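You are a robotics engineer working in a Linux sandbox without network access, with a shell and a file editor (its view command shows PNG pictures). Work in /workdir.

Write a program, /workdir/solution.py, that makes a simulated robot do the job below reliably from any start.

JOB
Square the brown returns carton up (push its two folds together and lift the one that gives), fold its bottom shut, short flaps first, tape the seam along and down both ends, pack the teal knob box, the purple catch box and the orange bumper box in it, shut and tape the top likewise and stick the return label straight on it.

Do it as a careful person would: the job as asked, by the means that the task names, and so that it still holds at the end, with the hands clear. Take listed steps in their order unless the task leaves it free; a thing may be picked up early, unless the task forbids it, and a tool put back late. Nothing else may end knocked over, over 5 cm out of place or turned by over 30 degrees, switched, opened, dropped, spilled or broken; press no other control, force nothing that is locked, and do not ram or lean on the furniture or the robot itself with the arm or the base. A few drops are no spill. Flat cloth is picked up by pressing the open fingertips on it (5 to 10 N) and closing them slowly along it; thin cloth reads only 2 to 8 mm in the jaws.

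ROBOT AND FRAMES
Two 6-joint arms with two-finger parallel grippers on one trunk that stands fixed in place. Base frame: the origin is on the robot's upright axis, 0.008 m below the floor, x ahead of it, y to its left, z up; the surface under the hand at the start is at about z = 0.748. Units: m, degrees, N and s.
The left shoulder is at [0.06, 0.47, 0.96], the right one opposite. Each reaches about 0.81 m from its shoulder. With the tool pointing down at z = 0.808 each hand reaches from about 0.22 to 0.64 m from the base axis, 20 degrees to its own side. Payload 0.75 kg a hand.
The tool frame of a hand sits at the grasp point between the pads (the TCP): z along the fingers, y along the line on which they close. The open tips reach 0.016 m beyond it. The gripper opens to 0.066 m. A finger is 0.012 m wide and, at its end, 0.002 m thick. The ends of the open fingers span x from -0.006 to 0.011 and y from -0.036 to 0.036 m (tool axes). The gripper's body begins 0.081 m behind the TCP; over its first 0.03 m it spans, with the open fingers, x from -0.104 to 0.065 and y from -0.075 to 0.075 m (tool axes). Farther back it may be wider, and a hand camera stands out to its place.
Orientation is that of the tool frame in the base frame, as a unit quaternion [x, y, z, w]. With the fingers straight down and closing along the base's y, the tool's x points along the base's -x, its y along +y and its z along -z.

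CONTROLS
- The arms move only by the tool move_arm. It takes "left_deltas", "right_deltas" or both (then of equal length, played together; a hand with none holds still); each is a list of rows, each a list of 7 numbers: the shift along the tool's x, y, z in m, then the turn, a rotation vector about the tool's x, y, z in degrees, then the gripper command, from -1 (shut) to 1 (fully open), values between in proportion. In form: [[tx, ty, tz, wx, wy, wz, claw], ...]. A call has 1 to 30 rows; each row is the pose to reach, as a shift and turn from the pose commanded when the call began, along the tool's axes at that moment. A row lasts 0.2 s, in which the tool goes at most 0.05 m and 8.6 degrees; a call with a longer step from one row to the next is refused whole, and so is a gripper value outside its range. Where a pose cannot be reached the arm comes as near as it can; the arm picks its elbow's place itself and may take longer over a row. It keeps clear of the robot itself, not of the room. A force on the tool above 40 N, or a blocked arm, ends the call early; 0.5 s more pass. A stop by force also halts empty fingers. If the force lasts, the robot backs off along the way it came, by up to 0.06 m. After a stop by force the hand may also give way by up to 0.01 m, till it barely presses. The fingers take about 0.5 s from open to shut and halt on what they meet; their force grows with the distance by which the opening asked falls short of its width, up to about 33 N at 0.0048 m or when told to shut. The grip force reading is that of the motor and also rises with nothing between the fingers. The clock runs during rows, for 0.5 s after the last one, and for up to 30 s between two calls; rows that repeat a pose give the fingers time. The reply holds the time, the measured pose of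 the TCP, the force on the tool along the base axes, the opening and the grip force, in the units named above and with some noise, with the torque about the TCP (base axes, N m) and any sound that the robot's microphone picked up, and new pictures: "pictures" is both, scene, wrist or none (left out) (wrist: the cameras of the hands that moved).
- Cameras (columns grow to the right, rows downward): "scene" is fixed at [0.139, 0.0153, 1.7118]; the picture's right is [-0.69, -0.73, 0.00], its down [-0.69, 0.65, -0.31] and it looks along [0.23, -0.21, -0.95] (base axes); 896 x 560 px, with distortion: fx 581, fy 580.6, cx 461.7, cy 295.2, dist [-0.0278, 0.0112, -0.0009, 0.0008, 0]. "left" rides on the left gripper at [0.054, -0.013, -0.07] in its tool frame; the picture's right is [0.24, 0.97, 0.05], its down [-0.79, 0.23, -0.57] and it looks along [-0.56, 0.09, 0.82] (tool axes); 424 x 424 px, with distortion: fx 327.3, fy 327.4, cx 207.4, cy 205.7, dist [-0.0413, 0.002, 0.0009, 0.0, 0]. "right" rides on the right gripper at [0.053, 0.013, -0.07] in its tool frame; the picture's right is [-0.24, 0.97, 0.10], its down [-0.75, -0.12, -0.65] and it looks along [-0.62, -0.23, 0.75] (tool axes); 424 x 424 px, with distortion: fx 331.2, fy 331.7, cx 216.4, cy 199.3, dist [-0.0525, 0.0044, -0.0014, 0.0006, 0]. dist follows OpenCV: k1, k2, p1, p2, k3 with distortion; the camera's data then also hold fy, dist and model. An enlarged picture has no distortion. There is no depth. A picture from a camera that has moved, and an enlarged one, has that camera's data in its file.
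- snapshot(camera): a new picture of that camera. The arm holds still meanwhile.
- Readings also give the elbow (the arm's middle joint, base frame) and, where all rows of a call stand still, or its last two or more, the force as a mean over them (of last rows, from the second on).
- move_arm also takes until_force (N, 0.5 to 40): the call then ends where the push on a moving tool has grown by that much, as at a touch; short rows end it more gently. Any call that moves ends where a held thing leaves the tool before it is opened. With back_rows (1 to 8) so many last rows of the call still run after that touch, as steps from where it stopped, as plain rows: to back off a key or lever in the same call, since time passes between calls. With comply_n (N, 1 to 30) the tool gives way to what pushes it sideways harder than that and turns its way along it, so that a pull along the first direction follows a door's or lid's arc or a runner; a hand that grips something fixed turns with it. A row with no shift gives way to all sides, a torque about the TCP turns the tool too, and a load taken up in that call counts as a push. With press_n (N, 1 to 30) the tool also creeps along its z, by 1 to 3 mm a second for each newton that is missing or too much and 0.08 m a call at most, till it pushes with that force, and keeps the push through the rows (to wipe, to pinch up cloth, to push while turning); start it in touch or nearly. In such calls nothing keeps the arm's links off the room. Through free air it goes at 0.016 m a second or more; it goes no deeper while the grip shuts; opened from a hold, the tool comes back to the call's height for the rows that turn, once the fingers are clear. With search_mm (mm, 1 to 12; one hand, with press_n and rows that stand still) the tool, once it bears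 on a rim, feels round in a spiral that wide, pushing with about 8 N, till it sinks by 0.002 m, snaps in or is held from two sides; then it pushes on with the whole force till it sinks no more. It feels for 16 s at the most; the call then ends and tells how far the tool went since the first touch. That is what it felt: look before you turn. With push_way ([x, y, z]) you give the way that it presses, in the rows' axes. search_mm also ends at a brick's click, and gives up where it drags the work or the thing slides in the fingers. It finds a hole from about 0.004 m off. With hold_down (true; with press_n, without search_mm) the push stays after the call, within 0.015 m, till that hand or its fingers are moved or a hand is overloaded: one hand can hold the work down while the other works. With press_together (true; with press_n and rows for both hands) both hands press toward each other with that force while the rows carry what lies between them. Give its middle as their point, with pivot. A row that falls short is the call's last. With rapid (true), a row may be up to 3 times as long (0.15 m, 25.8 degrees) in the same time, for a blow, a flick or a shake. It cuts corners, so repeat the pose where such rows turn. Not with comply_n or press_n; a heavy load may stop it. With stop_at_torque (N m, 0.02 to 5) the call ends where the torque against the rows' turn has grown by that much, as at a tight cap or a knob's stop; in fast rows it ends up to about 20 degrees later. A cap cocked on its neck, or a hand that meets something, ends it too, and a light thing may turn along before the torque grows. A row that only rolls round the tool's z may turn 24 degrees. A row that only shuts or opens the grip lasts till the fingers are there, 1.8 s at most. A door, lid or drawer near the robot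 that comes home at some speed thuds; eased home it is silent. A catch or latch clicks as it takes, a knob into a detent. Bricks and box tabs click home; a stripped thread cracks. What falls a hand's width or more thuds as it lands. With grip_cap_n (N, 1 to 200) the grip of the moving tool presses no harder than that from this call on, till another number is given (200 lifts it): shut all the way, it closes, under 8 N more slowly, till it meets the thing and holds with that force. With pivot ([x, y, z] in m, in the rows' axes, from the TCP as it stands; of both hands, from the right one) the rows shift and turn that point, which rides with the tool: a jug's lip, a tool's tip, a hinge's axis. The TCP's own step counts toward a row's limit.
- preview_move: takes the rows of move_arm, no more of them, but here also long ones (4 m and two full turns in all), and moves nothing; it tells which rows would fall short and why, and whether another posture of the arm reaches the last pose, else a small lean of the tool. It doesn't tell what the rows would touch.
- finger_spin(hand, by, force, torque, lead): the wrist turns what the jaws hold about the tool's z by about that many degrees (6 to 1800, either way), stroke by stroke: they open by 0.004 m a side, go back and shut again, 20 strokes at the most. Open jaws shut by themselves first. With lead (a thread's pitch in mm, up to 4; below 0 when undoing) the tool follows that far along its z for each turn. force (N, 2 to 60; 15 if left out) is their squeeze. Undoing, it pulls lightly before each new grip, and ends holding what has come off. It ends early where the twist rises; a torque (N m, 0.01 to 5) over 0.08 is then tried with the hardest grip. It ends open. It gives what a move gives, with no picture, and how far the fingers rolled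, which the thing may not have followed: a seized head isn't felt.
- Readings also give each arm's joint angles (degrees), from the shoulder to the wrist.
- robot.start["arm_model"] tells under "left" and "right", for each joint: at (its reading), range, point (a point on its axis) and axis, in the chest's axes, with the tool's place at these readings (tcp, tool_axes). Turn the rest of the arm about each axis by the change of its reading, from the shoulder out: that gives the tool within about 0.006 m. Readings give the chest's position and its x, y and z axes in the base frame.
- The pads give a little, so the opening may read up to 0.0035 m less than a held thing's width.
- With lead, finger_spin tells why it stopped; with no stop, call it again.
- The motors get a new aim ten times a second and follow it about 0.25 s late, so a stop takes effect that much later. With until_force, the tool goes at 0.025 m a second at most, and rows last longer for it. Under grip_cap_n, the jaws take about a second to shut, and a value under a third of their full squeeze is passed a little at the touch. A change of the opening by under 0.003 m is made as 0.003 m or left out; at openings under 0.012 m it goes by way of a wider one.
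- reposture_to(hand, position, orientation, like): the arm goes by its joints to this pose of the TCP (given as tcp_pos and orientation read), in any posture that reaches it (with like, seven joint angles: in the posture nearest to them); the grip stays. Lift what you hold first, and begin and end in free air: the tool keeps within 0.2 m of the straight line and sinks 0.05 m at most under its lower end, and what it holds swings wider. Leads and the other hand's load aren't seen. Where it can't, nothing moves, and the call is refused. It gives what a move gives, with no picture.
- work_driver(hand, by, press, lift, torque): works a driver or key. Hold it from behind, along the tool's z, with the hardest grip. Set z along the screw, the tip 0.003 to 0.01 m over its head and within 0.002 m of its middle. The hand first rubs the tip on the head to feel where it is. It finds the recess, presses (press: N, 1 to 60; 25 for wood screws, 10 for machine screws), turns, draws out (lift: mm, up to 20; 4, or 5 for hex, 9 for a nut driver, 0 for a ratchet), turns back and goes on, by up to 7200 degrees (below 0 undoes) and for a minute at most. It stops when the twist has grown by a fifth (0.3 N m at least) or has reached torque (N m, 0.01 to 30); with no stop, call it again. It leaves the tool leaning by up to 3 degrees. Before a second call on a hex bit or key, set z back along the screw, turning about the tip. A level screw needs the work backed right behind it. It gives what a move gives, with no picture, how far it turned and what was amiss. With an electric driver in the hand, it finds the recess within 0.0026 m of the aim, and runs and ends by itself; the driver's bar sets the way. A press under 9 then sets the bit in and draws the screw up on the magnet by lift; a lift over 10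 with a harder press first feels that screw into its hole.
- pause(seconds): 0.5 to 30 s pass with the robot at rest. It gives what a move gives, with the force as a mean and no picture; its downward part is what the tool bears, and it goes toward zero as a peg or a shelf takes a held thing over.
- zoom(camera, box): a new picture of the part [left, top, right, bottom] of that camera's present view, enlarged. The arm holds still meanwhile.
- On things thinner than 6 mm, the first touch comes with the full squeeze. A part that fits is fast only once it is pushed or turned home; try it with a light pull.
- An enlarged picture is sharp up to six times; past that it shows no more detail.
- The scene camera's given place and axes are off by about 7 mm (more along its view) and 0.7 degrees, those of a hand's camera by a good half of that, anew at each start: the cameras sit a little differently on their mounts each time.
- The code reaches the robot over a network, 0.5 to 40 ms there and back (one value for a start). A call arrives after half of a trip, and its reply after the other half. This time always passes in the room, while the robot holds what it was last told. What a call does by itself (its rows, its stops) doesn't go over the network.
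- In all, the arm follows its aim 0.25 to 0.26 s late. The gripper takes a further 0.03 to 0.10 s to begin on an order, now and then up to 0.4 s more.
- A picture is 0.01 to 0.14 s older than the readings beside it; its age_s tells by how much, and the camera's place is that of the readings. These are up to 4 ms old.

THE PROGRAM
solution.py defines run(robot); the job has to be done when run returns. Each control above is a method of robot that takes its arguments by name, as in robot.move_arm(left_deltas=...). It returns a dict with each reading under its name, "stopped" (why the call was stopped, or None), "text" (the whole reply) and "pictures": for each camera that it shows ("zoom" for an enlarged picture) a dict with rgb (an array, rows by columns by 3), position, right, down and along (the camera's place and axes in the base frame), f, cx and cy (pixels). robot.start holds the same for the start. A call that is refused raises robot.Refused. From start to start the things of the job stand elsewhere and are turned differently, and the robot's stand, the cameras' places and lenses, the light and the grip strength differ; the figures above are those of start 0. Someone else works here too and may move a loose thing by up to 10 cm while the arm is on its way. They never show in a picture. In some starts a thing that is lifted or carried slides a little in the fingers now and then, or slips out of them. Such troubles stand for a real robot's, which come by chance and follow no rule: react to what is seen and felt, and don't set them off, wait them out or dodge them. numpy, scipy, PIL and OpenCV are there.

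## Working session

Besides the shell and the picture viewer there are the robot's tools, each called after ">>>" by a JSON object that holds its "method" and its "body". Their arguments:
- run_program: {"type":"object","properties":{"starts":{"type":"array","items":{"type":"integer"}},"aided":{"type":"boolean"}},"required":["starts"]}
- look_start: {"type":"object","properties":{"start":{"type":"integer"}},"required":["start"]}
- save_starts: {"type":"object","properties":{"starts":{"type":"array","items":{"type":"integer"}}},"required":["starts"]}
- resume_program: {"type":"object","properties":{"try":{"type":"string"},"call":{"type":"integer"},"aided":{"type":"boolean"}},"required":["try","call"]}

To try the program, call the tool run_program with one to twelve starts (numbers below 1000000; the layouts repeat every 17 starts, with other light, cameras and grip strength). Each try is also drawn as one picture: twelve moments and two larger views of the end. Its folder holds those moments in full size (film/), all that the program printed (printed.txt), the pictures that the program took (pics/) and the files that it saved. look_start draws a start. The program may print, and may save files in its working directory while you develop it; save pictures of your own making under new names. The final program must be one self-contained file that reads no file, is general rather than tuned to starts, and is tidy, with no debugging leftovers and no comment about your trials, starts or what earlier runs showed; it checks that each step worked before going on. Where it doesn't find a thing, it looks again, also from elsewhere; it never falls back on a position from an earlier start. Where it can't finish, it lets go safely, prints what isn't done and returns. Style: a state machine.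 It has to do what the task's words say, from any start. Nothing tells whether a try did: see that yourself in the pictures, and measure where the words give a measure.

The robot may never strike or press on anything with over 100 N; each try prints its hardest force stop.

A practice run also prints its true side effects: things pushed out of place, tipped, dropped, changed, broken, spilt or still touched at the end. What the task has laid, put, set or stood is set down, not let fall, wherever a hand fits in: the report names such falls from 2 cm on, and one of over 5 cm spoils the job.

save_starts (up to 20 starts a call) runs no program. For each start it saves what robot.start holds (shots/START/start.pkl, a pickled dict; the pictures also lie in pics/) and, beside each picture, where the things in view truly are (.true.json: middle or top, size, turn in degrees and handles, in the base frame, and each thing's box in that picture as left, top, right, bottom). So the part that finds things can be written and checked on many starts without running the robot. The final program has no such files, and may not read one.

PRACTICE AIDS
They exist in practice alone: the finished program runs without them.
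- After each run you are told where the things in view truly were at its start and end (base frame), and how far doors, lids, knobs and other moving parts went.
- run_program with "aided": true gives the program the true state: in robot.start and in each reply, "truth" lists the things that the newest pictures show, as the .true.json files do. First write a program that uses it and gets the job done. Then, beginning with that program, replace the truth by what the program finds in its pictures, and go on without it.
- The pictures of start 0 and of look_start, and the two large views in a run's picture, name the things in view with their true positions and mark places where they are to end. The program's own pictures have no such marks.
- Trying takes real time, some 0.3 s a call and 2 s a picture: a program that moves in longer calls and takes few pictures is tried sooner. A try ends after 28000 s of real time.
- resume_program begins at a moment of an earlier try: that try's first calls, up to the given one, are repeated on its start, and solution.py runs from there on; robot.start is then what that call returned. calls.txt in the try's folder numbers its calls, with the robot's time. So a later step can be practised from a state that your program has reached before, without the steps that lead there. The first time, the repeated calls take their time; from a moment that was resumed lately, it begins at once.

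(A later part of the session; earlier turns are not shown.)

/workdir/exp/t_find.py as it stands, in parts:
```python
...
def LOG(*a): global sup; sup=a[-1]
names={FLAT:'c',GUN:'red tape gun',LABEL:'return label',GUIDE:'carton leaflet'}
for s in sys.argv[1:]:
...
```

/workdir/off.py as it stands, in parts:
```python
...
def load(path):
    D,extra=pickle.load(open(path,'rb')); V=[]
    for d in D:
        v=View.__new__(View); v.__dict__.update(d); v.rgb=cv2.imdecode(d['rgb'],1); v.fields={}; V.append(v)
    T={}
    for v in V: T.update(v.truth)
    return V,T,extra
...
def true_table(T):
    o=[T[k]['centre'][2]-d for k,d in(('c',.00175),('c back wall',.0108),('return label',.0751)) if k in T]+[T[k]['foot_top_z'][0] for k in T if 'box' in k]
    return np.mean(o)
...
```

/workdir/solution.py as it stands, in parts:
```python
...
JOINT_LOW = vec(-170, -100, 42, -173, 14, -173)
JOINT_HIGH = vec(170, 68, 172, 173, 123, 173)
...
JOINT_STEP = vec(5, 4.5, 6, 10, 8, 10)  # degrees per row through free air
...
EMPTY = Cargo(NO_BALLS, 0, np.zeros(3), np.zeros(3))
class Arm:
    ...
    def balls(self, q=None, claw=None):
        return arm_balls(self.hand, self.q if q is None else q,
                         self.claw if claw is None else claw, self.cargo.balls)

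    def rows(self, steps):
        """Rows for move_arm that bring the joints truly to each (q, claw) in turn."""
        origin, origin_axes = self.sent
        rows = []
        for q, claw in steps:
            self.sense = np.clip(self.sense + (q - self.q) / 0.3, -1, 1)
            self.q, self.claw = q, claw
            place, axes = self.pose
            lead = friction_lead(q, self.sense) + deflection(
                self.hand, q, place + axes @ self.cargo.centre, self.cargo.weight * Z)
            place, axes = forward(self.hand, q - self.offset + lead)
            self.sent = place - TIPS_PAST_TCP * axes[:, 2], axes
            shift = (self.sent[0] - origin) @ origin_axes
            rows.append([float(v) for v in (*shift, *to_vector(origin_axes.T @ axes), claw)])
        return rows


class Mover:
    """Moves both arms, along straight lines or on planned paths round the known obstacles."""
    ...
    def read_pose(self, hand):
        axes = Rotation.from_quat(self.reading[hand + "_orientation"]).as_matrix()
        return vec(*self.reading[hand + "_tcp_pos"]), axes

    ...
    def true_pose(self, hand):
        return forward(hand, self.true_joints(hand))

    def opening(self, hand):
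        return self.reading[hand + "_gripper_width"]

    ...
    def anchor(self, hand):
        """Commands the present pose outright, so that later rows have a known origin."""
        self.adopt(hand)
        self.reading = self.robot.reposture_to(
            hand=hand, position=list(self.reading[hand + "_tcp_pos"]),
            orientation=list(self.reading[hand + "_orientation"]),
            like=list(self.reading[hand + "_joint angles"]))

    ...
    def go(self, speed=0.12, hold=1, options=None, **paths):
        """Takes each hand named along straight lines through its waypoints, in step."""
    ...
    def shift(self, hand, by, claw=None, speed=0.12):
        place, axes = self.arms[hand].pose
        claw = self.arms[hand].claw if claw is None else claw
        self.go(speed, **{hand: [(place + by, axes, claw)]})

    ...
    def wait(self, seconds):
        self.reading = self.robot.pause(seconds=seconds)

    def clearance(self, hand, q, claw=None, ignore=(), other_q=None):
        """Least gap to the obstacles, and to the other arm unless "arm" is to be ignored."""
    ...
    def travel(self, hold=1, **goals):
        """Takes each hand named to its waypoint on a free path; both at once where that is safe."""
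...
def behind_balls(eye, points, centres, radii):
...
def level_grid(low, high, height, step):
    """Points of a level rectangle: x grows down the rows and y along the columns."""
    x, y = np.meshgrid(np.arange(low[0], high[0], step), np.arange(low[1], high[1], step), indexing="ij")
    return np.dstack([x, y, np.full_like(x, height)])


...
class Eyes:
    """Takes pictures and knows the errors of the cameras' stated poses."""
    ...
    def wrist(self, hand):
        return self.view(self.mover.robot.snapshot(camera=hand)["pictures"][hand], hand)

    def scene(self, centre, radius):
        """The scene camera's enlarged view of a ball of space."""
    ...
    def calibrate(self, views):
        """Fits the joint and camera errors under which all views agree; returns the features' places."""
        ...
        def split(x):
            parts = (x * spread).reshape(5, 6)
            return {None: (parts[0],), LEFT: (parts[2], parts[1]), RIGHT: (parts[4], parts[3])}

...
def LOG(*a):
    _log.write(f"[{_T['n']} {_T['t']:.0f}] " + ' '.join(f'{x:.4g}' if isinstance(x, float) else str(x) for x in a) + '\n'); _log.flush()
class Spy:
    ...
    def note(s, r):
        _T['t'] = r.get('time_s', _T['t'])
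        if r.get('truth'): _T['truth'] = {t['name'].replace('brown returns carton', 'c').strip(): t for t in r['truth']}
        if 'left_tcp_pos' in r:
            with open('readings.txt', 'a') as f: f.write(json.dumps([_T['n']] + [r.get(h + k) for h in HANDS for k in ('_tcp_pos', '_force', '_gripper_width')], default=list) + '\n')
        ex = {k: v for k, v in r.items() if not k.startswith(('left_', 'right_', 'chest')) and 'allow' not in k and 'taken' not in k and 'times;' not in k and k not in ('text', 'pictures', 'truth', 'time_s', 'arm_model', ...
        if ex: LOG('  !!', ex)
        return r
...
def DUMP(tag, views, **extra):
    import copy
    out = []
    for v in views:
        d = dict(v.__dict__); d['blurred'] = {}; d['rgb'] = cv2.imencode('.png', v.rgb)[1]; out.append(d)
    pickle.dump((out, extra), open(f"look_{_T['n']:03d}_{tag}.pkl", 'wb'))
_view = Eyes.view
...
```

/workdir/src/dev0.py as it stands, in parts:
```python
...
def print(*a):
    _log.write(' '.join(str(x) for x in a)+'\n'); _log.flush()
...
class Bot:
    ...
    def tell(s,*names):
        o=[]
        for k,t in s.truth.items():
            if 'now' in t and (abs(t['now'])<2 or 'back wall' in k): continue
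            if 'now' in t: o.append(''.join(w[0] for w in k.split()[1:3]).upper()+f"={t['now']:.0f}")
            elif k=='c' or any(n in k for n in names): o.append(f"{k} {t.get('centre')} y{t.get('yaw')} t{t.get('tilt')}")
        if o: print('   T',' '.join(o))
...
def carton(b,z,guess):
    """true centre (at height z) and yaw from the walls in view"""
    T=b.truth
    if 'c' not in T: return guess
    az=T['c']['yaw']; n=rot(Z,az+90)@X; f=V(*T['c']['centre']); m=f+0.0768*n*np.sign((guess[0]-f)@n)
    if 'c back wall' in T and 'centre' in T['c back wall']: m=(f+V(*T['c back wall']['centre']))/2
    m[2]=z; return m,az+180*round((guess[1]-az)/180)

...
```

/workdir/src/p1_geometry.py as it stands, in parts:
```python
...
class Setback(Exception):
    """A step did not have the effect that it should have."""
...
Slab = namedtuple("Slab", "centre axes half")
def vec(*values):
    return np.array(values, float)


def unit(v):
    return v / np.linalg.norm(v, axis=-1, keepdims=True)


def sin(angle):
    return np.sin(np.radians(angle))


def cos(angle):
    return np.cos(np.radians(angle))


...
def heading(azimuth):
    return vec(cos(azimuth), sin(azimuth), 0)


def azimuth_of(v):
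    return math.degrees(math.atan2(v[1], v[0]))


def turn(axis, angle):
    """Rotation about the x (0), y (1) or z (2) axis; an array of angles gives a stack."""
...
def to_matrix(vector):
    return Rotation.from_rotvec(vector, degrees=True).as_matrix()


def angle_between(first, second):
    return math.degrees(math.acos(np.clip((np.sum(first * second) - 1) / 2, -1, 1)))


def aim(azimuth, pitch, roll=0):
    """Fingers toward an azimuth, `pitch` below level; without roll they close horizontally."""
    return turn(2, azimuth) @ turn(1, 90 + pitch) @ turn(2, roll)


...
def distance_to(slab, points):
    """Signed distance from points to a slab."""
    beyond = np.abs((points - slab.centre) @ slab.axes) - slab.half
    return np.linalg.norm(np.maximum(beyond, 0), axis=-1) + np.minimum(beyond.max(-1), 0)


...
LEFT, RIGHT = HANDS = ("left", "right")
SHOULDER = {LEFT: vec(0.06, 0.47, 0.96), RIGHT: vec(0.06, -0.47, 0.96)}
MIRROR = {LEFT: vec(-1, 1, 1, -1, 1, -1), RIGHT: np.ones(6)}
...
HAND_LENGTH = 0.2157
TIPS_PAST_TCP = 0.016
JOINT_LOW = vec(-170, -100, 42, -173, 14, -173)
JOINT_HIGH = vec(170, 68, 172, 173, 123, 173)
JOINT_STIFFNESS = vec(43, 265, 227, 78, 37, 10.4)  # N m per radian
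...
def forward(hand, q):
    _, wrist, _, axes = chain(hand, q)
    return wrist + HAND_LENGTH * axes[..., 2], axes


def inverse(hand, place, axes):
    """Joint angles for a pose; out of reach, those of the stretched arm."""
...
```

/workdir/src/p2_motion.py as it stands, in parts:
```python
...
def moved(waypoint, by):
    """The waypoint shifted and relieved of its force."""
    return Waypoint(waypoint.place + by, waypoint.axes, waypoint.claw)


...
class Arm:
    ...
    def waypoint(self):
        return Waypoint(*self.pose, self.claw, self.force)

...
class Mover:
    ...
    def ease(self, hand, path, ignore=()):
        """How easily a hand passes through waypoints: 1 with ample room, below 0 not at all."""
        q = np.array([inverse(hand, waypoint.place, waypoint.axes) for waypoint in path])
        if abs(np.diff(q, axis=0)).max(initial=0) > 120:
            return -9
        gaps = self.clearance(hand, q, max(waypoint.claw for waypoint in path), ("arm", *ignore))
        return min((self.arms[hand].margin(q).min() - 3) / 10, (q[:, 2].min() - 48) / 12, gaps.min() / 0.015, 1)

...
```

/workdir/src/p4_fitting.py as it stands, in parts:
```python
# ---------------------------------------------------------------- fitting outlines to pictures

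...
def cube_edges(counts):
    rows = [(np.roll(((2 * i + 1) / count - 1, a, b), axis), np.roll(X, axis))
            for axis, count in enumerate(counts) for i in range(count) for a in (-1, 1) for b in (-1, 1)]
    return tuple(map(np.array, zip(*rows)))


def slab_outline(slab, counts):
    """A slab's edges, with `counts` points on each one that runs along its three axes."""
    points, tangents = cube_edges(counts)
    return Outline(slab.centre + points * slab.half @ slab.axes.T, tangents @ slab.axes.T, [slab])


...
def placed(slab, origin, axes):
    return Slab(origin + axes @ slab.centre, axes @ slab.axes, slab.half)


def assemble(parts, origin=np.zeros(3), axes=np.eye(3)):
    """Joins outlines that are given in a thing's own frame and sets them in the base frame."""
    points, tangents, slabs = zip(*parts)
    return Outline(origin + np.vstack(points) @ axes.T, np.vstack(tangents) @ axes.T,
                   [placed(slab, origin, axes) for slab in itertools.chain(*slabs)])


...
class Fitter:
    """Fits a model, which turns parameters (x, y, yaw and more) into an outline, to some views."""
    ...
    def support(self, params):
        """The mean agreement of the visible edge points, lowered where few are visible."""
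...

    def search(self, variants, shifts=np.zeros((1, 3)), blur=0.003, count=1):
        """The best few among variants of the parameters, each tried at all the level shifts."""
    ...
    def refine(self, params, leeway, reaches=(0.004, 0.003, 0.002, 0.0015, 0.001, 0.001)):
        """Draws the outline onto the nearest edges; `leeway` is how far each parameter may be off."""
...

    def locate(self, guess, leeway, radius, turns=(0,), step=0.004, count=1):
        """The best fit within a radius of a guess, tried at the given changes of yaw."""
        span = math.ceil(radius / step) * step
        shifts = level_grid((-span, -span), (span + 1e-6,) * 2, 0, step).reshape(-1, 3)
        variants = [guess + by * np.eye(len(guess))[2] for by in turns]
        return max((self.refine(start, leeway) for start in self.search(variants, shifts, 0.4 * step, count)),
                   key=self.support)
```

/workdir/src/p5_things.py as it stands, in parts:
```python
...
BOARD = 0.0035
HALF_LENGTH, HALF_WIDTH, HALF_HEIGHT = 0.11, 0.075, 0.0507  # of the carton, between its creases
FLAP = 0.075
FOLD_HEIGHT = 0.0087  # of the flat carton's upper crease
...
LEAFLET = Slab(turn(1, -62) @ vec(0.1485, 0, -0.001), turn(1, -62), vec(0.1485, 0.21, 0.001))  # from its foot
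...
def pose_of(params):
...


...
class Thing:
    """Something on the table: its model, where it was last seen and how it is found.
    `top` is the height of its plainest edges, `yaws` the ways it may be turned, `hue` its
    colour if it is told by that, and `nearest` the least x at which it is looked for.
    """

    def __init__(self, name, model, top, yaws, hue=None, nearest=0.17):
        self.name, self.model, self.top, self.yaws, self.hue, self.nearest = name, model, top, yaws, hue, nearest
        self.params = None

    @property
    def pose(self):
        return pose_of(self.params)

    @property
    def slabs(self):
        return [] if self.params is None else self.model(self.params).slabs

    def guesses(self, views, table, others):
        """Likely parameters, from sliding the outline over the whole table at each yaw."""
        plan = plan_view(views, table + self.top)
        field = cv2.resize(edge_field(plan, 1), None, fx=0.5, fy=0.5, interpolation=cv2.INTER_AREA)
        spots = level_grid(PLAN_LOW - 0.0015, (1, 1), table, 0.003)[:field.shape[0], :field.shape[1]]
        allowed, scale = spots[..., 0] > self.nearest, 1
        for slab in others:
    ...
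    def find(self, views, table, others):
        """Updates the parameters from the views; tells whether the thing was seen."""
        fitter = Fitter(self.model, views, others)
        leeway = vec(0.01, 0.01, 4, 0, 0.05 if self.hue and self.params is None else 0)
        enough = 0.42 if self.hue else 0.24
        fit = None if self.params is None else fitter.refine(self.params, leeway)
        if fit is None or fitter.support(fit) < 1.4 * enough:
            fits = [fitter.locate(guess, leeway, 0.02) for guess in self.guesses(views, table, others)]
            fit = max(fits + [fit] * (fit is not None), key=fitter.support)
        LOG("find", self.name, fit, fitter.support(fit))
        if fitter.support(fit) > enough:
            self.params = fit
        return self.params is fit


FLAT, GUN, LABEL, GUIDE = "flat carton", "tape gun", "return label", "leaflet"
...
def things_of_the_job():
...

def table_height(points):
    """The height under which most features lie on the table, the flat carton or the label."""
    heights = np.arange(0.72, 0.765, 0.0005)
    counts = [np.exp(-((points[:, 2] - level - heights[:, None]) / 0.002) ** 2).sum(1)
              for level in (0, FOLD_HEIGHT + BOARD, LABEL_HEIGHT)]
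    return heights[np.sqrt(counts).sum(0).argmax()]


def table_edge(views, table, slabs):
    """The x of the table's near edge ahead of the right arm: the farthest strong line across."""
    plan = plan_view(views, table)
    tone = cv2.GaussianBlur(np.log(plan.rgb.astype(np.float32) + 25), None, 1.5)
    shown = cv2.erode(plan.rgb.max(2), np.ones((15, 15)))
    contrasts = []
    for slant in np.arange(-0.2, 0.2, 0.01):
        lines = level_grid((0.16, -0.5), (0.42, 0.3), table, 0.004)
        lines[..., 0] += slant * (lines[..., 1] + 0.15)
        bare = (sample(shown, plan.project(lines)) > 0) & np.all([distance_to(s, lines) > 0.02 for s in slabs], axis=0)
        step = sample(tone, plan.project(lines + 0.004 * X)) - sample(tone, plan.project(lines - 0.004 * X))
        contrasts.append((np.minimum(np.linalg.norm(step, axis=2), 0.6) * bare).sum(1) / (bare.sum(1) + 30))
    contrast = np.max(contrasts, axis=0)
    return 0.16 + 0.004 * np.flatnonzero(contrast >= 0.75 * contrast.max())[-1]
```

View /workdir/v/a.jpg

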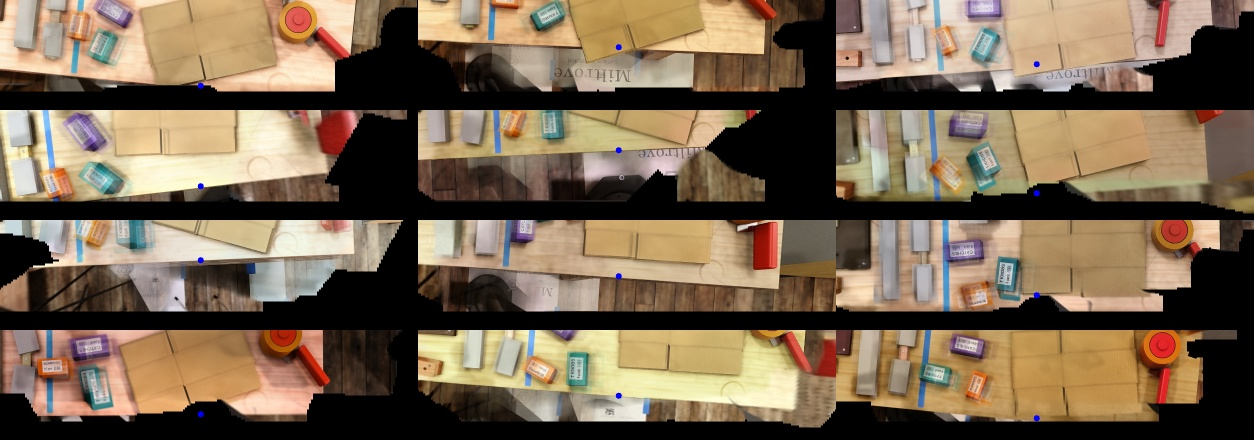

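```bash
cd /workdir; export OMP_NUM_THREADS=1 OPENBLAS_NUM_THREADS=1
cat > src/p6_bench.py <<'E'
# ---------------------------------------------------------------- the opened carton

CARTON, TABLE = "carton", "table"
LYING, BOTTOM_UP, UPRIGHT = 90, 0, 180  # its postures, by its roll about its length
FAR_END, LEFT_SIDE, NEAR_END, RIGHT_SIDE = SIDES = range(4)  # a quarter turn apart
SHORT_FLAPS, LONG_FLAPS = [FAR_END, NEAR_END], [LEFT_SIDE, RIGHT_SIDE]
END_FACE = HALF_LENGTH + BOARD


class Carton:
    """The opened carton: x, y, yaw, table height, corner angle and its four upper flaps' angles.

    While it lies on a long wall, x and y are those of that wall's middle.
    """

    def __init__(self, posture, params):
        self.posture, self.params = posture, params
        self.yaw, self.corner, self.flaps = params[2], params[4], params[5:]
        self.along, self.across = heading(self.yaw), heading(self.yaw + 90)
        self.centre, self.axes = pose_of(params)
        if posture == LYING:
            self.axes = self.axes @ turn(0, 90)
            self.centre += BOARD * Z + HALF_WIDTH * self.axes @ heading(self.corner)
        else:
            self.centre += (HALF_HEIGHT + BOARD / 2 + FLAP * (posture == BOTTOM_UP)) * Z

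    def top(self, along=0.0, across=0.0, up=0.0):
        """A point, from the middle of the upper face as it is when shut."""
        return self.centre + self.axes @ vec(along, across, up + HALF_HEIGHT + BOARD / 2)

    def hinge(self, side):
        """The middle of an upper flap's crease, and axes whose x points out of the carton."""
        if side in LONG_FLAPS:
            middle, axes, height = HALF_WIDTH * heading(self.corner + 90 * side - 90), turn(2, 90 * side), HALF_HEIGHT
        else:
            middle, axes = HALF_LENGTH * heading(90 * side), turn(2, self.corner + 90 * side - 90)
            height = HALF_HEIGHT - BOARD
        return self.centre + self.axes @ (middle + axes @ vec(BOARD / 2, 0, height)), self.axes @ axes

    @functools.cached_property
    def outline(self):
        parts = []
        for side in SIDES:
            hinge, axes = self.hinge(side)
            short = side in SHORT_FLAPS
            length, height, count = (HALF_WIDTH, HALF_HEIGHT - BOARD, 5) if short else (HALF_LENGTH, HALF_HEIGHT, 7)
            flap, bent = vec(BOARD / 2, length - BOARD * short, FLAP / 2), axes @ turn(1, -self.flaps[side])
            wall = Slab(hinge - height * axes[:, 2], axes, vec(BOARD / 2, length, height))
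            parts += [slab_outline(wall, (0, count * (self.posture == UPRIGHT), 4)),
                      slab_outline(Slab(hinge + FLAP / 2 * bent[:, 2], bent, flap), (0, count, 3))]
            if self.posture != UPRIGHT:
                parts.append(slab_outline(Slab(hinge - (2 * height + FLAP / 2) * axes[:, 2], axes, flap), (0, count, 3)))
        return assemble(parts)

    @property
    def slabs(self):
        return self.outline.slabs

    def sighted(self, views, others, flaps=(), corners=()):
        """The carton as the views show it, or None; the flaps named may be at any angle."""
        fitter = Fitter(lambda params: Carton(self.posture, params).outline, views, others)
        leeway = vec(0.01, 0.01, 4, 0, 3, *[3 * (self.posture != LYING)] * 4)

        def swept(params, index, values):
            return fitter.search([np.r_[params[:index], value, params[index + 1:]] for value in values], blur=0.002)[0]

        def settled(params):
            for side in flaps:
                params = swept(params, 5 + side, range(-12, 115, 3))
            return fitter.refine(params, leeway)

        starts = [np.r_[self.params[:4], corner, self.flaps] for corner in corners or [self.corner]]
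        near = settled(fitter.locate(starts, leeway, 0.03, (-5, 0, 5), 0.005, 2))
        far = fitter.locate([near], leeway, 0.14, range(-36, 37, 4), 0.008, 2)
        if fitter.support(far) > 1.15 * fitter.support(near):
            near = settled(far)
        LOG("carton", near, fitter.support(near), fitter.support(far))
        return Carton(self.posture, near) if fitter.support(near) > 0.15 else None


# ---------------------------------------------------------------- the bench

SURVEY_JOINTS = {
    LEFT: [(-60, 15, 107, 77, 42, 29), (-53, 12, 93, 13, 60, -63), (-40, 9, 110, -44, 31, -23),
           (-14, -10, 139, -84, 29, -105), (-31, 29, 60, -59, 60, -119), (-17, 28, 62, -53, 76, -13),
           (-10, 2, 114, -37, 82, -2)],
    RIGHT: [(22, -23, 142, -52, 29, -72), (51, 25, 97, -82, 75, -54), (41, 18, 89, -9, 61, 67),
            (14, 14, 78, 45, 61, 120), (35, 24, 72, 16, 67, 33), (5, 20, 81, 59, 87, -2),
            (10, -30, 150, 78, 39, -5)]}


def block(low, high):
    return Slab((vec(*low) + high) / 2, np.eye(3), (vec(*high) - low) / 2)


def bearing(hand, point):
    """The azimuth of a point from a hand's shoulder."""
    return azimuth_of(point - SHOULDER[hand])


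class Bench:
    """What is known of the table and the things on it, and the looking that keeps it true."""

    def __init__(self, mover):
        self.mover, self.eyes = mover, Eyes(mover)
        self.things = things_of_the_job()
        self.table = self.edge = None
        self.survey_views = []
        mover.obstacles["unknown"] = [block((0.1, -1, 0), (1.3, 1, 0.86)), block((0.6, -1, 0), (1.3, 1, 1))]

    def others(self, name):
        return [slab for other in self.things if other != name for slab in self.mover.obstacles.get(other, [])]

    def note(self, name, thing=None):
        """Records where a thing now is."""
        self.things[name] = thing or self.things[name]
        self.mover.obstacles[name] = self.things[name].slabs

    def survey(self):
        """Looks at the table from all round, calibrates the arms and cameras and finds the things."""
        views = self.survey_views
        aside = 8 * sin(5 * len(views)) * vec(1, 0, 0, 0, 0, 1)
        for pair in zip(*SURVEY_JOINTS.values()):
            self.mover.travel(hold=2, **{h: Waypoint(*forward(h, aside + q), OPEN) for h, q in zip(HANDS, pair)})
            views += [self.eyes.wrist(hand) for hand in HANDS]
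        self.park()
        views += [self.eyes.scene(vec(0.47, y, 0.75), 0.29) for y in (0.22, -0.1, -0.42)]
        self.table = table_height(self.eyes.calibrate(views))
        DUMP("survey", views)
        for name, thing in self.things.items():
            thing.params = None
            if not thing.find(views, self.table, self.others(name)):
                raise Setback(f"the {name} was not found")
            self.note(name)
        foot, facing = self.things[GUIDE].pose
        self.edge = min(table_edge(views, self.table, self.others(GUN)), foot[0] - 0.33)
        border = max(self.things[name].params[1] for name in BOXES) + 0.06
        self.mover.obstacles[TABLE] = [block((0.15, -1, 0), (1.3, 1, self.table))]
        self.mover.obstacles["unknown"] = [
            placed(Slab(LEAFLET.centre - 0.05 * LEAFLET.axes[:, 2], LEAFLET.axes, vec(0.15, 0.25, 0.05)), foot, facing),
            block((0.15, border, 0), (1.3, 1, self.table + 0.03)),
            block(self.things[LABEL].pose[0] + (-0.03, 0.08, 0), (1.3, 1, self.table + 0.08)),
            block(foot + (-0.05, 0.55, 0), (1.3, 1, self.table + 0.27)),
            block((foot[0] + 0.2, -1, 0), (1.3, 1, self.table + 0.3))]
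        views.clear()

    def park(self, hands=HANDS):
        """Folds arms back to where they hide least of the table from the scene camera."""
        spots = level_grid((0.28, -0.6), (0.76, 0.36), 0.75, 0.05)
        goals = {}
        for hand in hands:
            arm = self.mover.arms[hand]
            choices = [vec(waist * MIRROR[hand][0], -35, 125, 0, 80, 0) for waist in range(0, -121, -20)]
            q = min(choices, key=lambda q: behind_balls(self.eyes.overview.place, spots, *arm.balls(q)).sum())
            goals[hand] = Waypoint(*forward(hand, q), arm.claw)
        self.mover.travel(**goals)

    def watch(self, target, hands=HANDS, aside=0):
        """Draws hands back to where their cameras show a place and they hardly hide it."""
        around = target + level_grid((-0.12, -0.12), (0.13, 0.13), 0, 0.04)
        goals = {}
        for hand in hands:
            arm = self.mover.arms[hand]

            def cost(waypoint):
                q = inverse(hand, waypoint.place, waypoint.axes)
                hidden = behind_balls(self.eyes.overview.place, around, *arm.balls(q)).mean()
                return 2 * hidden + abs((q - arm.q) / JOINT_STEP).max() / 60 - self.mover.ease(hand, [waypoint])

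            choices = []
            for swing, pitch, distance in itertools.product((-35, -15, 5, 25), (50, 62), (0.3, 0.36)):
                azimuth = bearing(hand, target) - MIRROR[hand][0] * (swing + aside)
                axes = aim(azimuth, pitch + 34)
                choices.append(Waypoint(target - distance * aim(azimuth, pitch)[:, 2] - axes @ CAMERA_PLACE, axes, OPEN))
            goals[hand] = min(choices, key=cost)
        self.mover.travel(hold=2, **goals)

    def look(self, name, hands=HANDS, step_back=False, **loose):
        """Sees where a thing now is; where the present views fail, from other places."""
        thing = self.things[name]
        middle = thing.top() if name == CARTON else np.mean([slab.centre for slab in thing.slabs], axis=0)
        free = [hand for hand in HANDS if self.mover.arms[hand].cargo is EMPTY]
        for attempt in range(step_back, 4):
            if attempt > step_back:
                hands = free
            if attempt and hands:
                self.watch(middle, hands, 20 * (attempt == 3))
            views = [self.eyes.scene(middle, 0.3 if name in (FLAT, CARTON, GUN) else 0.2)]
            views += [self.eyes.wrist(hand) for hand in hands]
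            DUMP(name.split()[0], views, thing=thing.params, posture=getattr(thing, "posture", None), others=self.others(name), loose=loose)
            if name == CARTON:
                found = thing.sighted(views, self.others(name), **loose)
            else:
                found = thing.find(views, self.table, self.others(name)) and thing
            if found:
                self.note(name, found)
                return found
        raise Setback(f"the {name} was not found")

    def approach(self, name, plan):
        """Brings the hands to the start of a plan, made anew as long as the thing is seen to have moved.

        `plan` gives a list of waypoints for each hand; the last such plan is returned.
        """
        paths = plan()
        for _ in range(4):
            self.mover.travel(hold=2, **{hand: path[0] for hand, path in paths.items()})
            self.look(name, [hand for hand in paths if self.mover.arms[hand].cargo is EMPTY])
            paths = plan()
            here = {hand: self.mover.arms[hand].waypoint for hand in paths}
            if all(np.linalg.norm(path[0].place - here[hand].place) < 0.02
                   and angle_between(path[0].axes, here[hand].axes) < 12 for hand, path in paths.items()):
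                return paths
        raise Setback(f"the {name} does not stay in one place")


E
cat > src/p7_opening.py <<'E'
# ---------------------------------------------------------------- opening and turning the carton

def easiest(choices, rate):
    """The first choice that rates as easy, else the best one; with its rating."""
    best = None, -np.inf
    for choice in choices:
        best = max(best, (choice, rate(choice)), key=lambda pair: pair[1])
        if best[1] >= 0.6:
            break
    return best


def folds(params, corner):
    """The lying carton's low left fold and its right one, at a corner angle."""
    origin, axes = pose_of(params)
    low = origin + axes @ vec(-HALF_LENGTH, 0, BOARD)
    return low, low + 2 * axes @ vec(HALF_LENGTH + HALF_WIDTH * cos(corner), 0, HALF_WIDTH * sin(corner))


def slid(params, by):
    return np.r_[params[:2] + by[:2], params[2:]]


class Opener:
    """Turns the flat carton into a square tube."""

    def __init__(self, bench):
        self.bench, self.mover = bench, bench.mover

    def room(self, params, slabs):
        """The least gap between slabs that go with the carton and the other things."""
        points = np.vstack([self.bench.things[name].outline.points for name in (GUN, LABEL, GUIDE, *BOXES)])
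        return min(distance_to(placed(slab, *pose_of(params)), points).min() for slab in slabs)

    @staticmethod
    def squeeze_path(hand, params, slide, offset, swing, pitch):
        """Down beside a fold, then along with it as the carton opens and slides to the right."""
        along, across = heading(params[2]), heading(params[2] + 90)
        path = []
        for corner, force in ((2, 0), (2, 12), (8, 13), (18, 11), (30, 8), (45, 5.5), (60, 4), (72, 3.5), (84, 3)):
            low, high = folds(slid(params, slide * (1 - cos(corner)) * along), corner)
            push = force * unit(high - low)
            if hand == LEFT:
                place = low + offset * across - (0.002 + BOARD * sin(corner)) * along - 0.002 * Z
                path.append(Waypoint(place, aim(params[2] + swing, pitch, -90), SHUT, push * (1, 1, 0) - Z))
            else:
                axes = aim(params[2] + 180, pitch + corner / 10)
                path.append(Waypoint(high + offset * across + 0.001 * Z + 0.003 * axes[:, 0], axes, -0.3, -push))
        beside = moved(path[0], 0.008 * along * (-1 if hand == LEFT else 1))
        return [moved(beside, 0.1 * Z), moved(beside, 0.03 * Z), beside] + path

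    def best_squeeze(self, params):
        """Paths for both hands with the carton at a place, and how easy they are."""
        leaning = Slab(vec(-HALF_LENGTH, 0, 0.1), turn(1, 45), vec(0.075, HALF_HEIGHT + FLAP, 0.075))
        slide, room = easiest((0, 0.02, 0.04, 0.06),
                              lambda by: self.room(slid(params, 0.9 * by * heading(params[2])), [leaning]) / 0.015)
        styles = {LEFT: itertools.product((0, 0.02, -0.02, 0.035, -0.035), (0, 15, -15), (58, 50, 42)),
                  RIGHT: itertools.product((0, -0.015, 0.015, -0.03, 0.03), (0,), (66, 72))}
        paths = {}
        for hand in HANDS:
            paths[hand], ease = easiest((self.squeeze_path(hand, params, slide, *style) for style in styles[hand]),
                                        lambda path: self.mover.ease(hand, path[2::3] + path[:1], (FLAT, CARTON, TABLE)))
            room = min(room, ease)
        return paths, room

    def best_drag(self, params):
        """The shortest shift that brings the flat carton to where both hands get at its folds."""
        sheet = [Slab(HALF_WIDTH * X, np.eye(3), vec(HALF_WIDTH + HALF_LENGTH, HALF_HEIGHT + FLAP, 0.015))]
        least = min(self.room(params, sheet), 0.006)

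        def rate(by):
            if by.any() and (params[0] + by[0] < self.bench.edge + 0.09
                             or min(self.room(slid(params, share * by), sheet) for share in (0.5, 1)) < least):
                return -9
            return self.best_squeeze(slid(params, by))[1] + 0.3 * (not by.any())

        return easiest([NOUGHT] + [length * heading(way) for length in (0.02, 0.04, 0.07, 0.1, 0.13)
                                   for way in range(0, 360, 30)], rate)[0]

    def drag(self, by):
        def plan():
            flat = self.bench.things[FLAT]
            place = flat.pose[0] + HALF_WIDTH * flat.pose[1][:, 0] + (FOLD_HEIGHT + BOARD) * Z
            down = Waypoint(place, aim(bearing(RIGHT, place), 75), OPEN, -8 * Z)
            return {RIGHT: [moved(down, 0.1 * Z), moved(down, 0.005 * Z), down, down._replace(place=place + by),
                            moved(down, by), moved(down, by + 0.06 * Z)]}

        self.mover.go(0.06, **self.bench.approach(FLAT, plan))

    def pop_open(self):
        """Pushes the two folds together and lifts the right one; leaves the tube lying."""
        bench, mover = self.bench, self.mover
        for _ in range(3):
            by = self.best_drag(bench.things[FLAT].params)
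            if not by.any():
                break
            self.drag(by)
            bench.look(FLAT, step_back=True)
        paths = bench.approach(FLAT, lambda: self.best_squeeze(bench.things[FLAT].params)[0])
        mover.go(0.08, **{hand: path[1:3] for hand, path in paths.items()})
        for i in range(3, 12):
            mover.go(0.04, **{hand: path[i:i + 1] for hand, path in paths.items()})
            TRACE(mover, bench, i in (3, 4, 6, 11))
        params = bench.things[FLAT].params
        along = heading(params[2])
        params = slid(params, along * ((paths[LEFT][-1].place - paths[LEFT][3].place) @ along + BOARD))
        start = paths[RIGHT][-1]

        def held(corner, push, down):
            return Waypoint(start.place + folds(params, corner)[1] - folds(params, 84)[1], start.axes, start.claw,
                            -push * along - down * Z)

        mover.go(right=[held(84, 3, 9)])
        mover.go(left=[moved(paths[LEFT][-1], by) for by in (-0.01 * along, 0.07 * Z - 0.03 * along, 0.15 * Z - 0.14 * along)])
        TRACE(mover, bench, True)
        for step in ((95, 3, 9), (105, 2.5, 7), (115, 2, 5), (125, 2, 4), (136, 2, 4)):
            mover.go(0.05, right=[held(*step)])
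            TRACE(mover, bench, step[0] in (115, 136))
        mover.wait(20)
        mover.go(0.05, right=[held(120, 1.5, 2), held(105, 1, 1), held(90, 0, 0), held(78, 0, 0)])
        mover.shift(right=0.05 * Z + 0.02 * along)
        bench.note(CARTON, Carton(LYING, np.r_[params[:4], 88, 0, 0, 0, 0]))
        del mover.obstacles[FLAT]
        bench.look(CARTON, step_back=True, corners=range(20, 110, 5))


E
python3 - <<'E'
s=open('src/p4_fitting.py').read()
s=s.replace('''def locate(self, guess, leeway, radius, turns=(0,), step=0.004, count=1):
        """The best fit within a radius of a guess, tried''','''def locate(self, guesses, leeway, radius, turns=(0,), step=0.004, count=1):
        """The best fit within a radius of some guesses, tried''').replace("[2] for by in turns]","[2] for guess in guesses for by in turns]")
s=s.replace('''for i in range(count) for a in (-1, 1) for b in (-1, 1)]''','''for i in range(count) for a in (-1, 1) for b in (-1, 1)]''')
open('src/p4_fitting.py','w').write(s)
s=open('src/p5_things.py').read()
s=s.replace("fitter.locate(guess, leeway","fitter.locate([guess], leeway")
s=s.replace('''    @property
    def slabs(self):
        return [] if self.params is None else self.model(self.params).slabs''','''    @property
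    def outline(self):
        return self.model(self.params)

    @property
    def slabs(self):
        return self.outline.slabs''')
open('src/p5_things.py','w').write(s)
s=open('src/p1_geometry.py').read()
s=s.replace("TIPS_PAST_TCP = 0.016\n","TIPS_PAST_TCP = 0.016\nCAMERA_PLACE = vec(0.054, 0, -0.086)\n")
open('src/p1_geometry.py','w').write(s)
E
cat > src/harness.py <<'E'


# ======== DEV HARNESS
import pickle, time, json, traceback, base64, zlib, io
np.set_printoptions(precision=3, suppress=True, linewidth=220)
_log = open('log.txt', 'w'); _T = {'t': 0, 'n': 0, 'truth': {}, 'views': 0, 'w0': time.time()}
def LOG(*a):
    _log.write(f"[{_T['n']} {_T['t']:.0f}] " + ' '.join(f'{x:.3g}' if isinstance(x, (float, np.floating)) else '(' + ' '.join(f'{v:.3f}' if abs(v) < 2 and v else f'{v:.0f}' for v in x.ravel()) + ')' if isinstance(x, np.ndarray) else str(x) for x in a) + (TELL(a) if a[0] in ('carton', 'find', 'T') else '') + '\n'); _log.flush()
def TELL(a):
    T = _T['truth']; o = []
    if a[0] == 'find':
        t = T.get({FLAT: 'c', GUN: 'red tape gun'}.get(a[1], a[1]))
        return f" | {t['centre']} {t['yaw']}" if t else ''
    for k, t in T.items():
        if 'now' in t and k[:2] == 'c ' and abs(t['now']) > 1.5 and 'back wall' not in k: o.append(''.join(w[0] for w in k.split()[1:3]).upper() + f"={t['now']:.0f}")
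        elif k == 'c': o.append(f"{t['centre']} y{t['yaw']} t{t['tilt']}")
    return ' | ' + ' '.join(sorted(o)) if o else ''
def TRACE(mover, bench, shot=False, at=None):
    e = [((mover.true_pose(h)[0] - mover.arms[h].pose[0]) * 1000).round() + 0.0 for h in HANDS]
    if shot: bench.eyes.scene((mover.true_pose(LEFT)[0] + mover.true_pose(RIGHT)[0]) / 2 if at is None else at, 0.25)
    LOG('T' if shot else 't', 'err', *[x.astype(int).tolist() for x in e])
class Spy:
    def __init__(s, r):
        s._r = r; s.Refused = r.Refused; s.start = r.start; s.note(r.start)
    def note(s, r):
        _T['t'] = r.get('time_s', _T['t'])
        if r.get('truth'): _T['truth'] = {**_T['truth'], **{t['name'].replace('brown returns carton', 'c').strip(): t for t in r['truth']}}
        if 'left_tcp_pos' in r:
            with open('readings.txt', 'a') as f: f.write(json.dumps([_T['n']] + [r.get(h + k) for h in HANDS for k in ('_tcp_pos', '_force', '_gripper_width')], default=list) + '\n')
        ex = {k: v for k, v in r.items() if not k.startswith(('left_', 'right_', 'chest')) and 'allow' not in k and 'taken' not in k and 'times;' not in k and k not in ('text', 'pictures', 'truth', 'time_s', 'arm_model', 'stops so far') and v is not None}
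        if ex: LOG('  !!', ex)
        return r
    def __getattr__(s, name):
        def call(**k):
            _T['n'] += 1
            if name in ('move_arm', 'pause'): _T['truth'] = {}
            return s.note(getattr(s._r, name)(**k))
        return call
def DUMP(tag, views, **extra):
    out = []
    for v in views:
        d = dict(v.__dict__); d['fields'] = {}; d['rgb'] = cv2.imencode('.png', v.rgb)[1]; out.append(d)
    if 'others' in extra: extra['others'] = [tuple(s) for s in extra['others']]
    pickle.dump((out, extra), open(f"look_{_T['n']:03d}_{tag}.pkl", 'wb'))
_view = Eyes.view
def _view2(s, *a):
    v = _view(s, *a); v.truth = _T['truth']; return v
Eyes.view = _view2
class _P(pickle.Pickler):
    def persistent_id(s, o):
        if isinstance(o, Spy): return ('robot',)
        if o is EMPTY: return ('g', 'EMPTY')
        if isinstance(o, type) and globals().get(o.__name__) is o: return ('g', o.__name__)
        if isinstance(o, Thing): return ('thing', o.name, o.params)
        if isinstance(o, np.ndarray) and o.dtype == np.uint8: return ('img', o.shape)
class _U(pickle.Unpickler):
    def persistent_load(s, k):
        if k[0] == 'robot': return s.robot
        if k[0] == 'g': return globals()[k[1]]
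        if k[0] == 'img': return np.zeros(k[1], np.uint8)
        t = things_of_the_job()[k[1]]; t.params = k[2]; return t
def SAVE(tag, obj):
    with open(f"state_{_T['n']:03d}.pkl", 'wb') as f: _P(f).dump((_T['n'], tag, obj))
    LOG('==== STATE', tag)
def RESTORE(robot):
    u = _U(io.BytesIO(zlib.decompress(base64.b64decode(STATE)))); u.robot = robot; _T['n'], tag, obj = u.load(); return tag, obj
E
cat > build.sh <<'E'
#!/bin/bash
# build.sh exp.py [state.pkl] -> solution.py (dev)
cd /workdir; cat src/p[0-9]*.py src/harness.py > solution.py
python3 -c "
import sys,zlib,base64
print('STATE =', repr(base64.b64encode(zlib.compress(open(sys.argv[1],'rb').read()))) if len(sys.argv)>1 else None)" $2 >> solution.py
cat $1 >> solution.py; python3 -m py_compile solution.py
E
chmod +x build.sh
cat > sim.py <<'E'
# offline kinematic stand-in: sim.bench(k) gives a Bench for layout k whose looks change nothing
exec(open('/workdir/off.py').read())
def DUMP(*a,**k): pass
def TRACE(*a,**k): pass
def SAVE(*a): pass
class Fake:
    Refused=type('Refused',(Exception,),{})
    def __init__(s):
        s.pose={h:forward(h,vec(-20*MIRROR[h][0],-35,125,0,80,0)) for h in HANDS}; s.pose={h:(p-0.016*R[:,2],R) for h,(p,R) in s.pose.items()}; s.w={h:0.066 for h in HANDS}; s.t=0; s.warn=[]; s.mover=None; s.q3=180
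        s.start=dict(s.read(),pictures=pickle.load(open('/workdir/shots/0/start.pkl','rb'))['pictures'])
    def read(s):
        r={'stopped':None,'heard':'rip, rip, rip, rip, rip'}
        for h,(p,R) in s.pose.items(): r.update({h+'_tcp_pos':p,h+'_orientation':Rotation.from_matrix(R).as_quat(),h+'_gripper_width':s.w[h],h+'_joint angles':[0]*7})
        return r
    def reposture_to(s,**k): return s.read()
    def pause(s,seconds): s.t+=seconds; return s.read()
    def move_arm(s,**k):
        for h in HANDS:
            p0,R0=s.pose[h]
            for row in k.get(h+'_deltas',[]):
                n=len(k[h+'_deltas']); p,R=p0+R0@row[:3],R0@to_matrix(row[3:6]); pp,RR=s.pose[h]
                if np.linalg.norm(p-pp)>0.05 or angle_between(R,RR)>8.6: s.warn.append(f'ROW {h} {np.linalg.norm(p-pp):.3f} {angle_between(R,RR):.1f}')
                s.pose[h]=p,R; s.w[h]=0.033*(row[6]+1); q=inverse(h,p+0.016*R[:,2],R); s.q3=min(s.q3,q[2])
        s.t+=0.5+0.2*n; g=s.mover.clearance(LEFT,s.mover.arms[LEFT].q,ignore=s.mover.obstacles)
        if g<0.005: s.warn.append(f'ARMS {g:.3f}')
        return s.read()
EDGE={0:.2,1:.28,2:.22,3:.19,4:.196,5:.252,6:.184,7:.308,9:.19,10:.328,12:.256,15:.224}
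def bench(k):
    L=pickle.load(open(f'/workdir/cache/lay{k}.pkl','rb')); r=Fake(); m=r.mover=Mover(r)
    for h in HANDS: m.anchor(h)
    b=Bench(m); g=globals(); g['table_height']=lambda P:L[FLAT][3]; g['table_edge']=lambda *a:L.get('edge') or EDGE[k]
    def find(t,*a):
        if t.params is None: t.params=L[t.name]
        return True
    Thing.find=find; Carton.sighted=lambda c,*a,**k:c
    Eyes.wrist=Eyes.scene=Eyes.calibrate=lambda *a:None
    b.survey(); return b
LAYS=[k for k in range(17) if os.path.exists(f'/workdir/cache/lay{k}.pkl')]
E
cat > /tmp/t4.py <<'E'
exec(open('sim.py').read())
for k in LAYS:
    b=bench(k); o=Opener(b); t=time.time(); p=b.things[FLAT].params; by=o.best_drag(p); P,r=o.best_squeeze(slid(p,by))
    print(k,by[:2],round(r,2),round(o.best_squeeze(p)[1],2),[inverse(h,*P[h][i][:2]).round() for h in HANDS for i in (3,-1)][1::2],round(time.time()-t,1))
E
python3 /tmp/t4.py
```

```text
0 [0. 0.] 0.41 0.41 [array([-57.,  53.,  70., -32.,  34., -33.]), array([ 14.,   6., 113.,  18.,  63., -98.])] 0.2
1 [-0.017 -0.01 ] 0.61 0.13 [array([-52.,  58.,  66., -43.,  25., -29.]), array([ 13.,   6., 115.,  18.,  55., -83.])] 0.5
2 [-0.035 -0.061] 0.61 -0.05 [array([-40.,  44.,  88., -46.,  42.,   7.]), array([ 33.,  17.,  98.,  16.,  59., -67.])] 1.0
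3 [-0.035  0.02 ] 0.18 -0.76 [array([-60.,  40.,  99., -52.,  21., -11.]), array([ 33.,   1., 119.,  11.,  57., -76.])] 1.3
4 [0.04 0.  ] 0.09 -0.4 [array([-47.,  39.,  99., -54.,  25.,  -4.]), array([ 32.,  23.,  86.,  10.,  68., -80.])] 1.4
5 [-0.1  0. ] -0.07 -0.82 [array([-64.,  61.,  55., -14.,  33., -66.]), array([  4.,  -5., 128.,  19.,  56., -93.])] 2.0
6 [-0.04  0.  ] 0.62 -0.56 [array([-58.,  51.,  76., -40.,  35., -17.]), array([ 28., -12., 135.,  11.,  53., -72.])] 0.9
7 [0.035 0.02 ] -0.27 -1.07 [array([-54.,  51.,  75., -25.,  25., -50.]), array([ 19.,  33.,  72.,  10.,  75., -90.])] 0.9
9 [0.02  0.035] 0.41 -0.52 [array([-52.,  50.,  76., -38.,  36., -19.]), array([ 24.,   5., 113.,  11.,  60., -81.])] 1.1
10 [-0.113 -0.065] 0.19 -1.71 [array([-51.,  61.,  52., -29.,  44., -34.]), array([ 15.,   1., 120.,  17.,  52., -69.])] 1.0
12 [ 0.01  -0.017] 0.23 -0.15 [array([-55.,  62.,  52., -29.,  45., -32.]), array([ 14.,   1., 120.,  11.,  59., -91.])] 1.0
15 [0. 0.] -0.42 -0.42 [array([-63.,  66.,  46., -10.,  37., -72.]), array([  8.,  -7., 132.,  12.,  55., -90.])] 0.8
```

```bash
cd /workdir; export OMP_NUM_THREADS=1 OPENBLAS_NUM_THREADS=1
cat >> sim.py <<'E'
def why(m,h,path,ignore=()):
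    q=np.array([inverse(h,w.place,w.axes) for w in path]); C,r=m.arms[h].balls(q,max(w.claw for w in path))
    G={n:min(((distance_to(s,C)-r).min(),np.unravel_index((distance_to(s,C)-r).argmin(),C.shape[:2])) for s in S) for n,S in m.obstacles.items() if n not in ignore}; n=min(G,key=G.get)
    M=np.minimum(q-JOINT_LOW,JOINT_HIGH-q); i,j=np.unravel_index(M.argmin(),M.shape)
    return f"{h[0]}: q3 {q[:,2].min():.0f} q{j+1}={q[i,j]:.0f}@{i} {n[:5]} {G[n][0]*1000:.0f}@{G[n][1][0]}b{G[n][1][1]}"+(' WIND' if abs(np.diff(q,axis=0)).max(initial=0)>120 else '')
E
cat > /tmp/t4.py <<'E'
exec(open('sim.py').read())
for k in LAYS:
    b=bench(k); o=Opener(b); t=time.time(); p=b.things[FLAT].params; P,r=o.best_squeeze(p)
    print(k,folds(p,0)[0][:2],'slide',np.linalg.norm(P[LEFT][-1].place-P[LEFT][3].place).round(2),round(r,2),[why(b.mover,h,P[h],(FLAT,TABLE)) for h in HANDS])
E
python3 /tmp/t4.py
```

```text
0 [ 0.33  -0.095] slide 0.0 0.41 ['l: q3 69 q2=53@3 purpl 6@7b11', 'r: q3 108 q2=30@2 tape  36@2b15']
1 [ 0.467 -0.051] slide 0.05 0.13 ['l: q3 67 q2=60@11 orang 2@7b3', 'r: q3 110 q5=36@3 tape  13@2b7']
2 [0.435 0.111] slide 0.05 -0.05 ['l: q3 94 q5=22@8 purpl -1@2b3', 'r: q3 88 q5=41@3 tape  11@2b15']
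3 [0.298 0.005] slide 0.03 -0.76 ['l: q3 95 q5=21@2 teal  4@2b11', 'r: q3 107 q5=40@3 tape  -11@2b2']
4 [0.281 0.058] slide 0.03 -0.4 ['l: q3 109 q5=17@5 teal  -0@2b11', 'r: q3 103 q5=41@3 tape  -6@2b2']
5 [ 0.461 -0.154] slide 0.01 -0.82 ['l: q3 40 q2=72@11 retur -4@2b17', 'r: q3 113 q5=43@3 tape  -12@2b6']
6 [ 0.316 -0.08 ] slide 0.0 -0.56 ['l: q3 73 q2=52@3 orang 13@2b3', 'r: q3 131 q5=31@3 tape  -8@2b6']
7 [ 0.379 -0.017] slide 0.03 -1.07 ['l: q3 78 q5=26@2 teal  6@2b11', 'r: q3 93 q2=38@2 tape  -16@2b6']
9 [ 0.302 -0.04 ] slide 0.01 -0.52 ['l: q3 82 q5=30@2 teal  3@2b3', 'r: q3 124 q5=35@3 tape  -8@2b6']
10 [ 0.561 -0.033] slide 0.03 -1.71 ['l: q3 37 q3=37@11 purpl -26@9b11', 'r: q3 94 q5=38@3 tape  33@2b15']
12 [ 0.342 -0.063] slide 0.05 -0.15 ['l: q3 50 q2=63@11 purpl -4@9b2', 'r: q3 115 q5=42@3 tape  14@2b7']
15 [ 0.353 -0.106] slide 0.05 -0.42 ['l: q3 46 q2=66@11 teal  -6@2b3', 'r: q3 132 q5=33@3 tape  -1@2b6']
```

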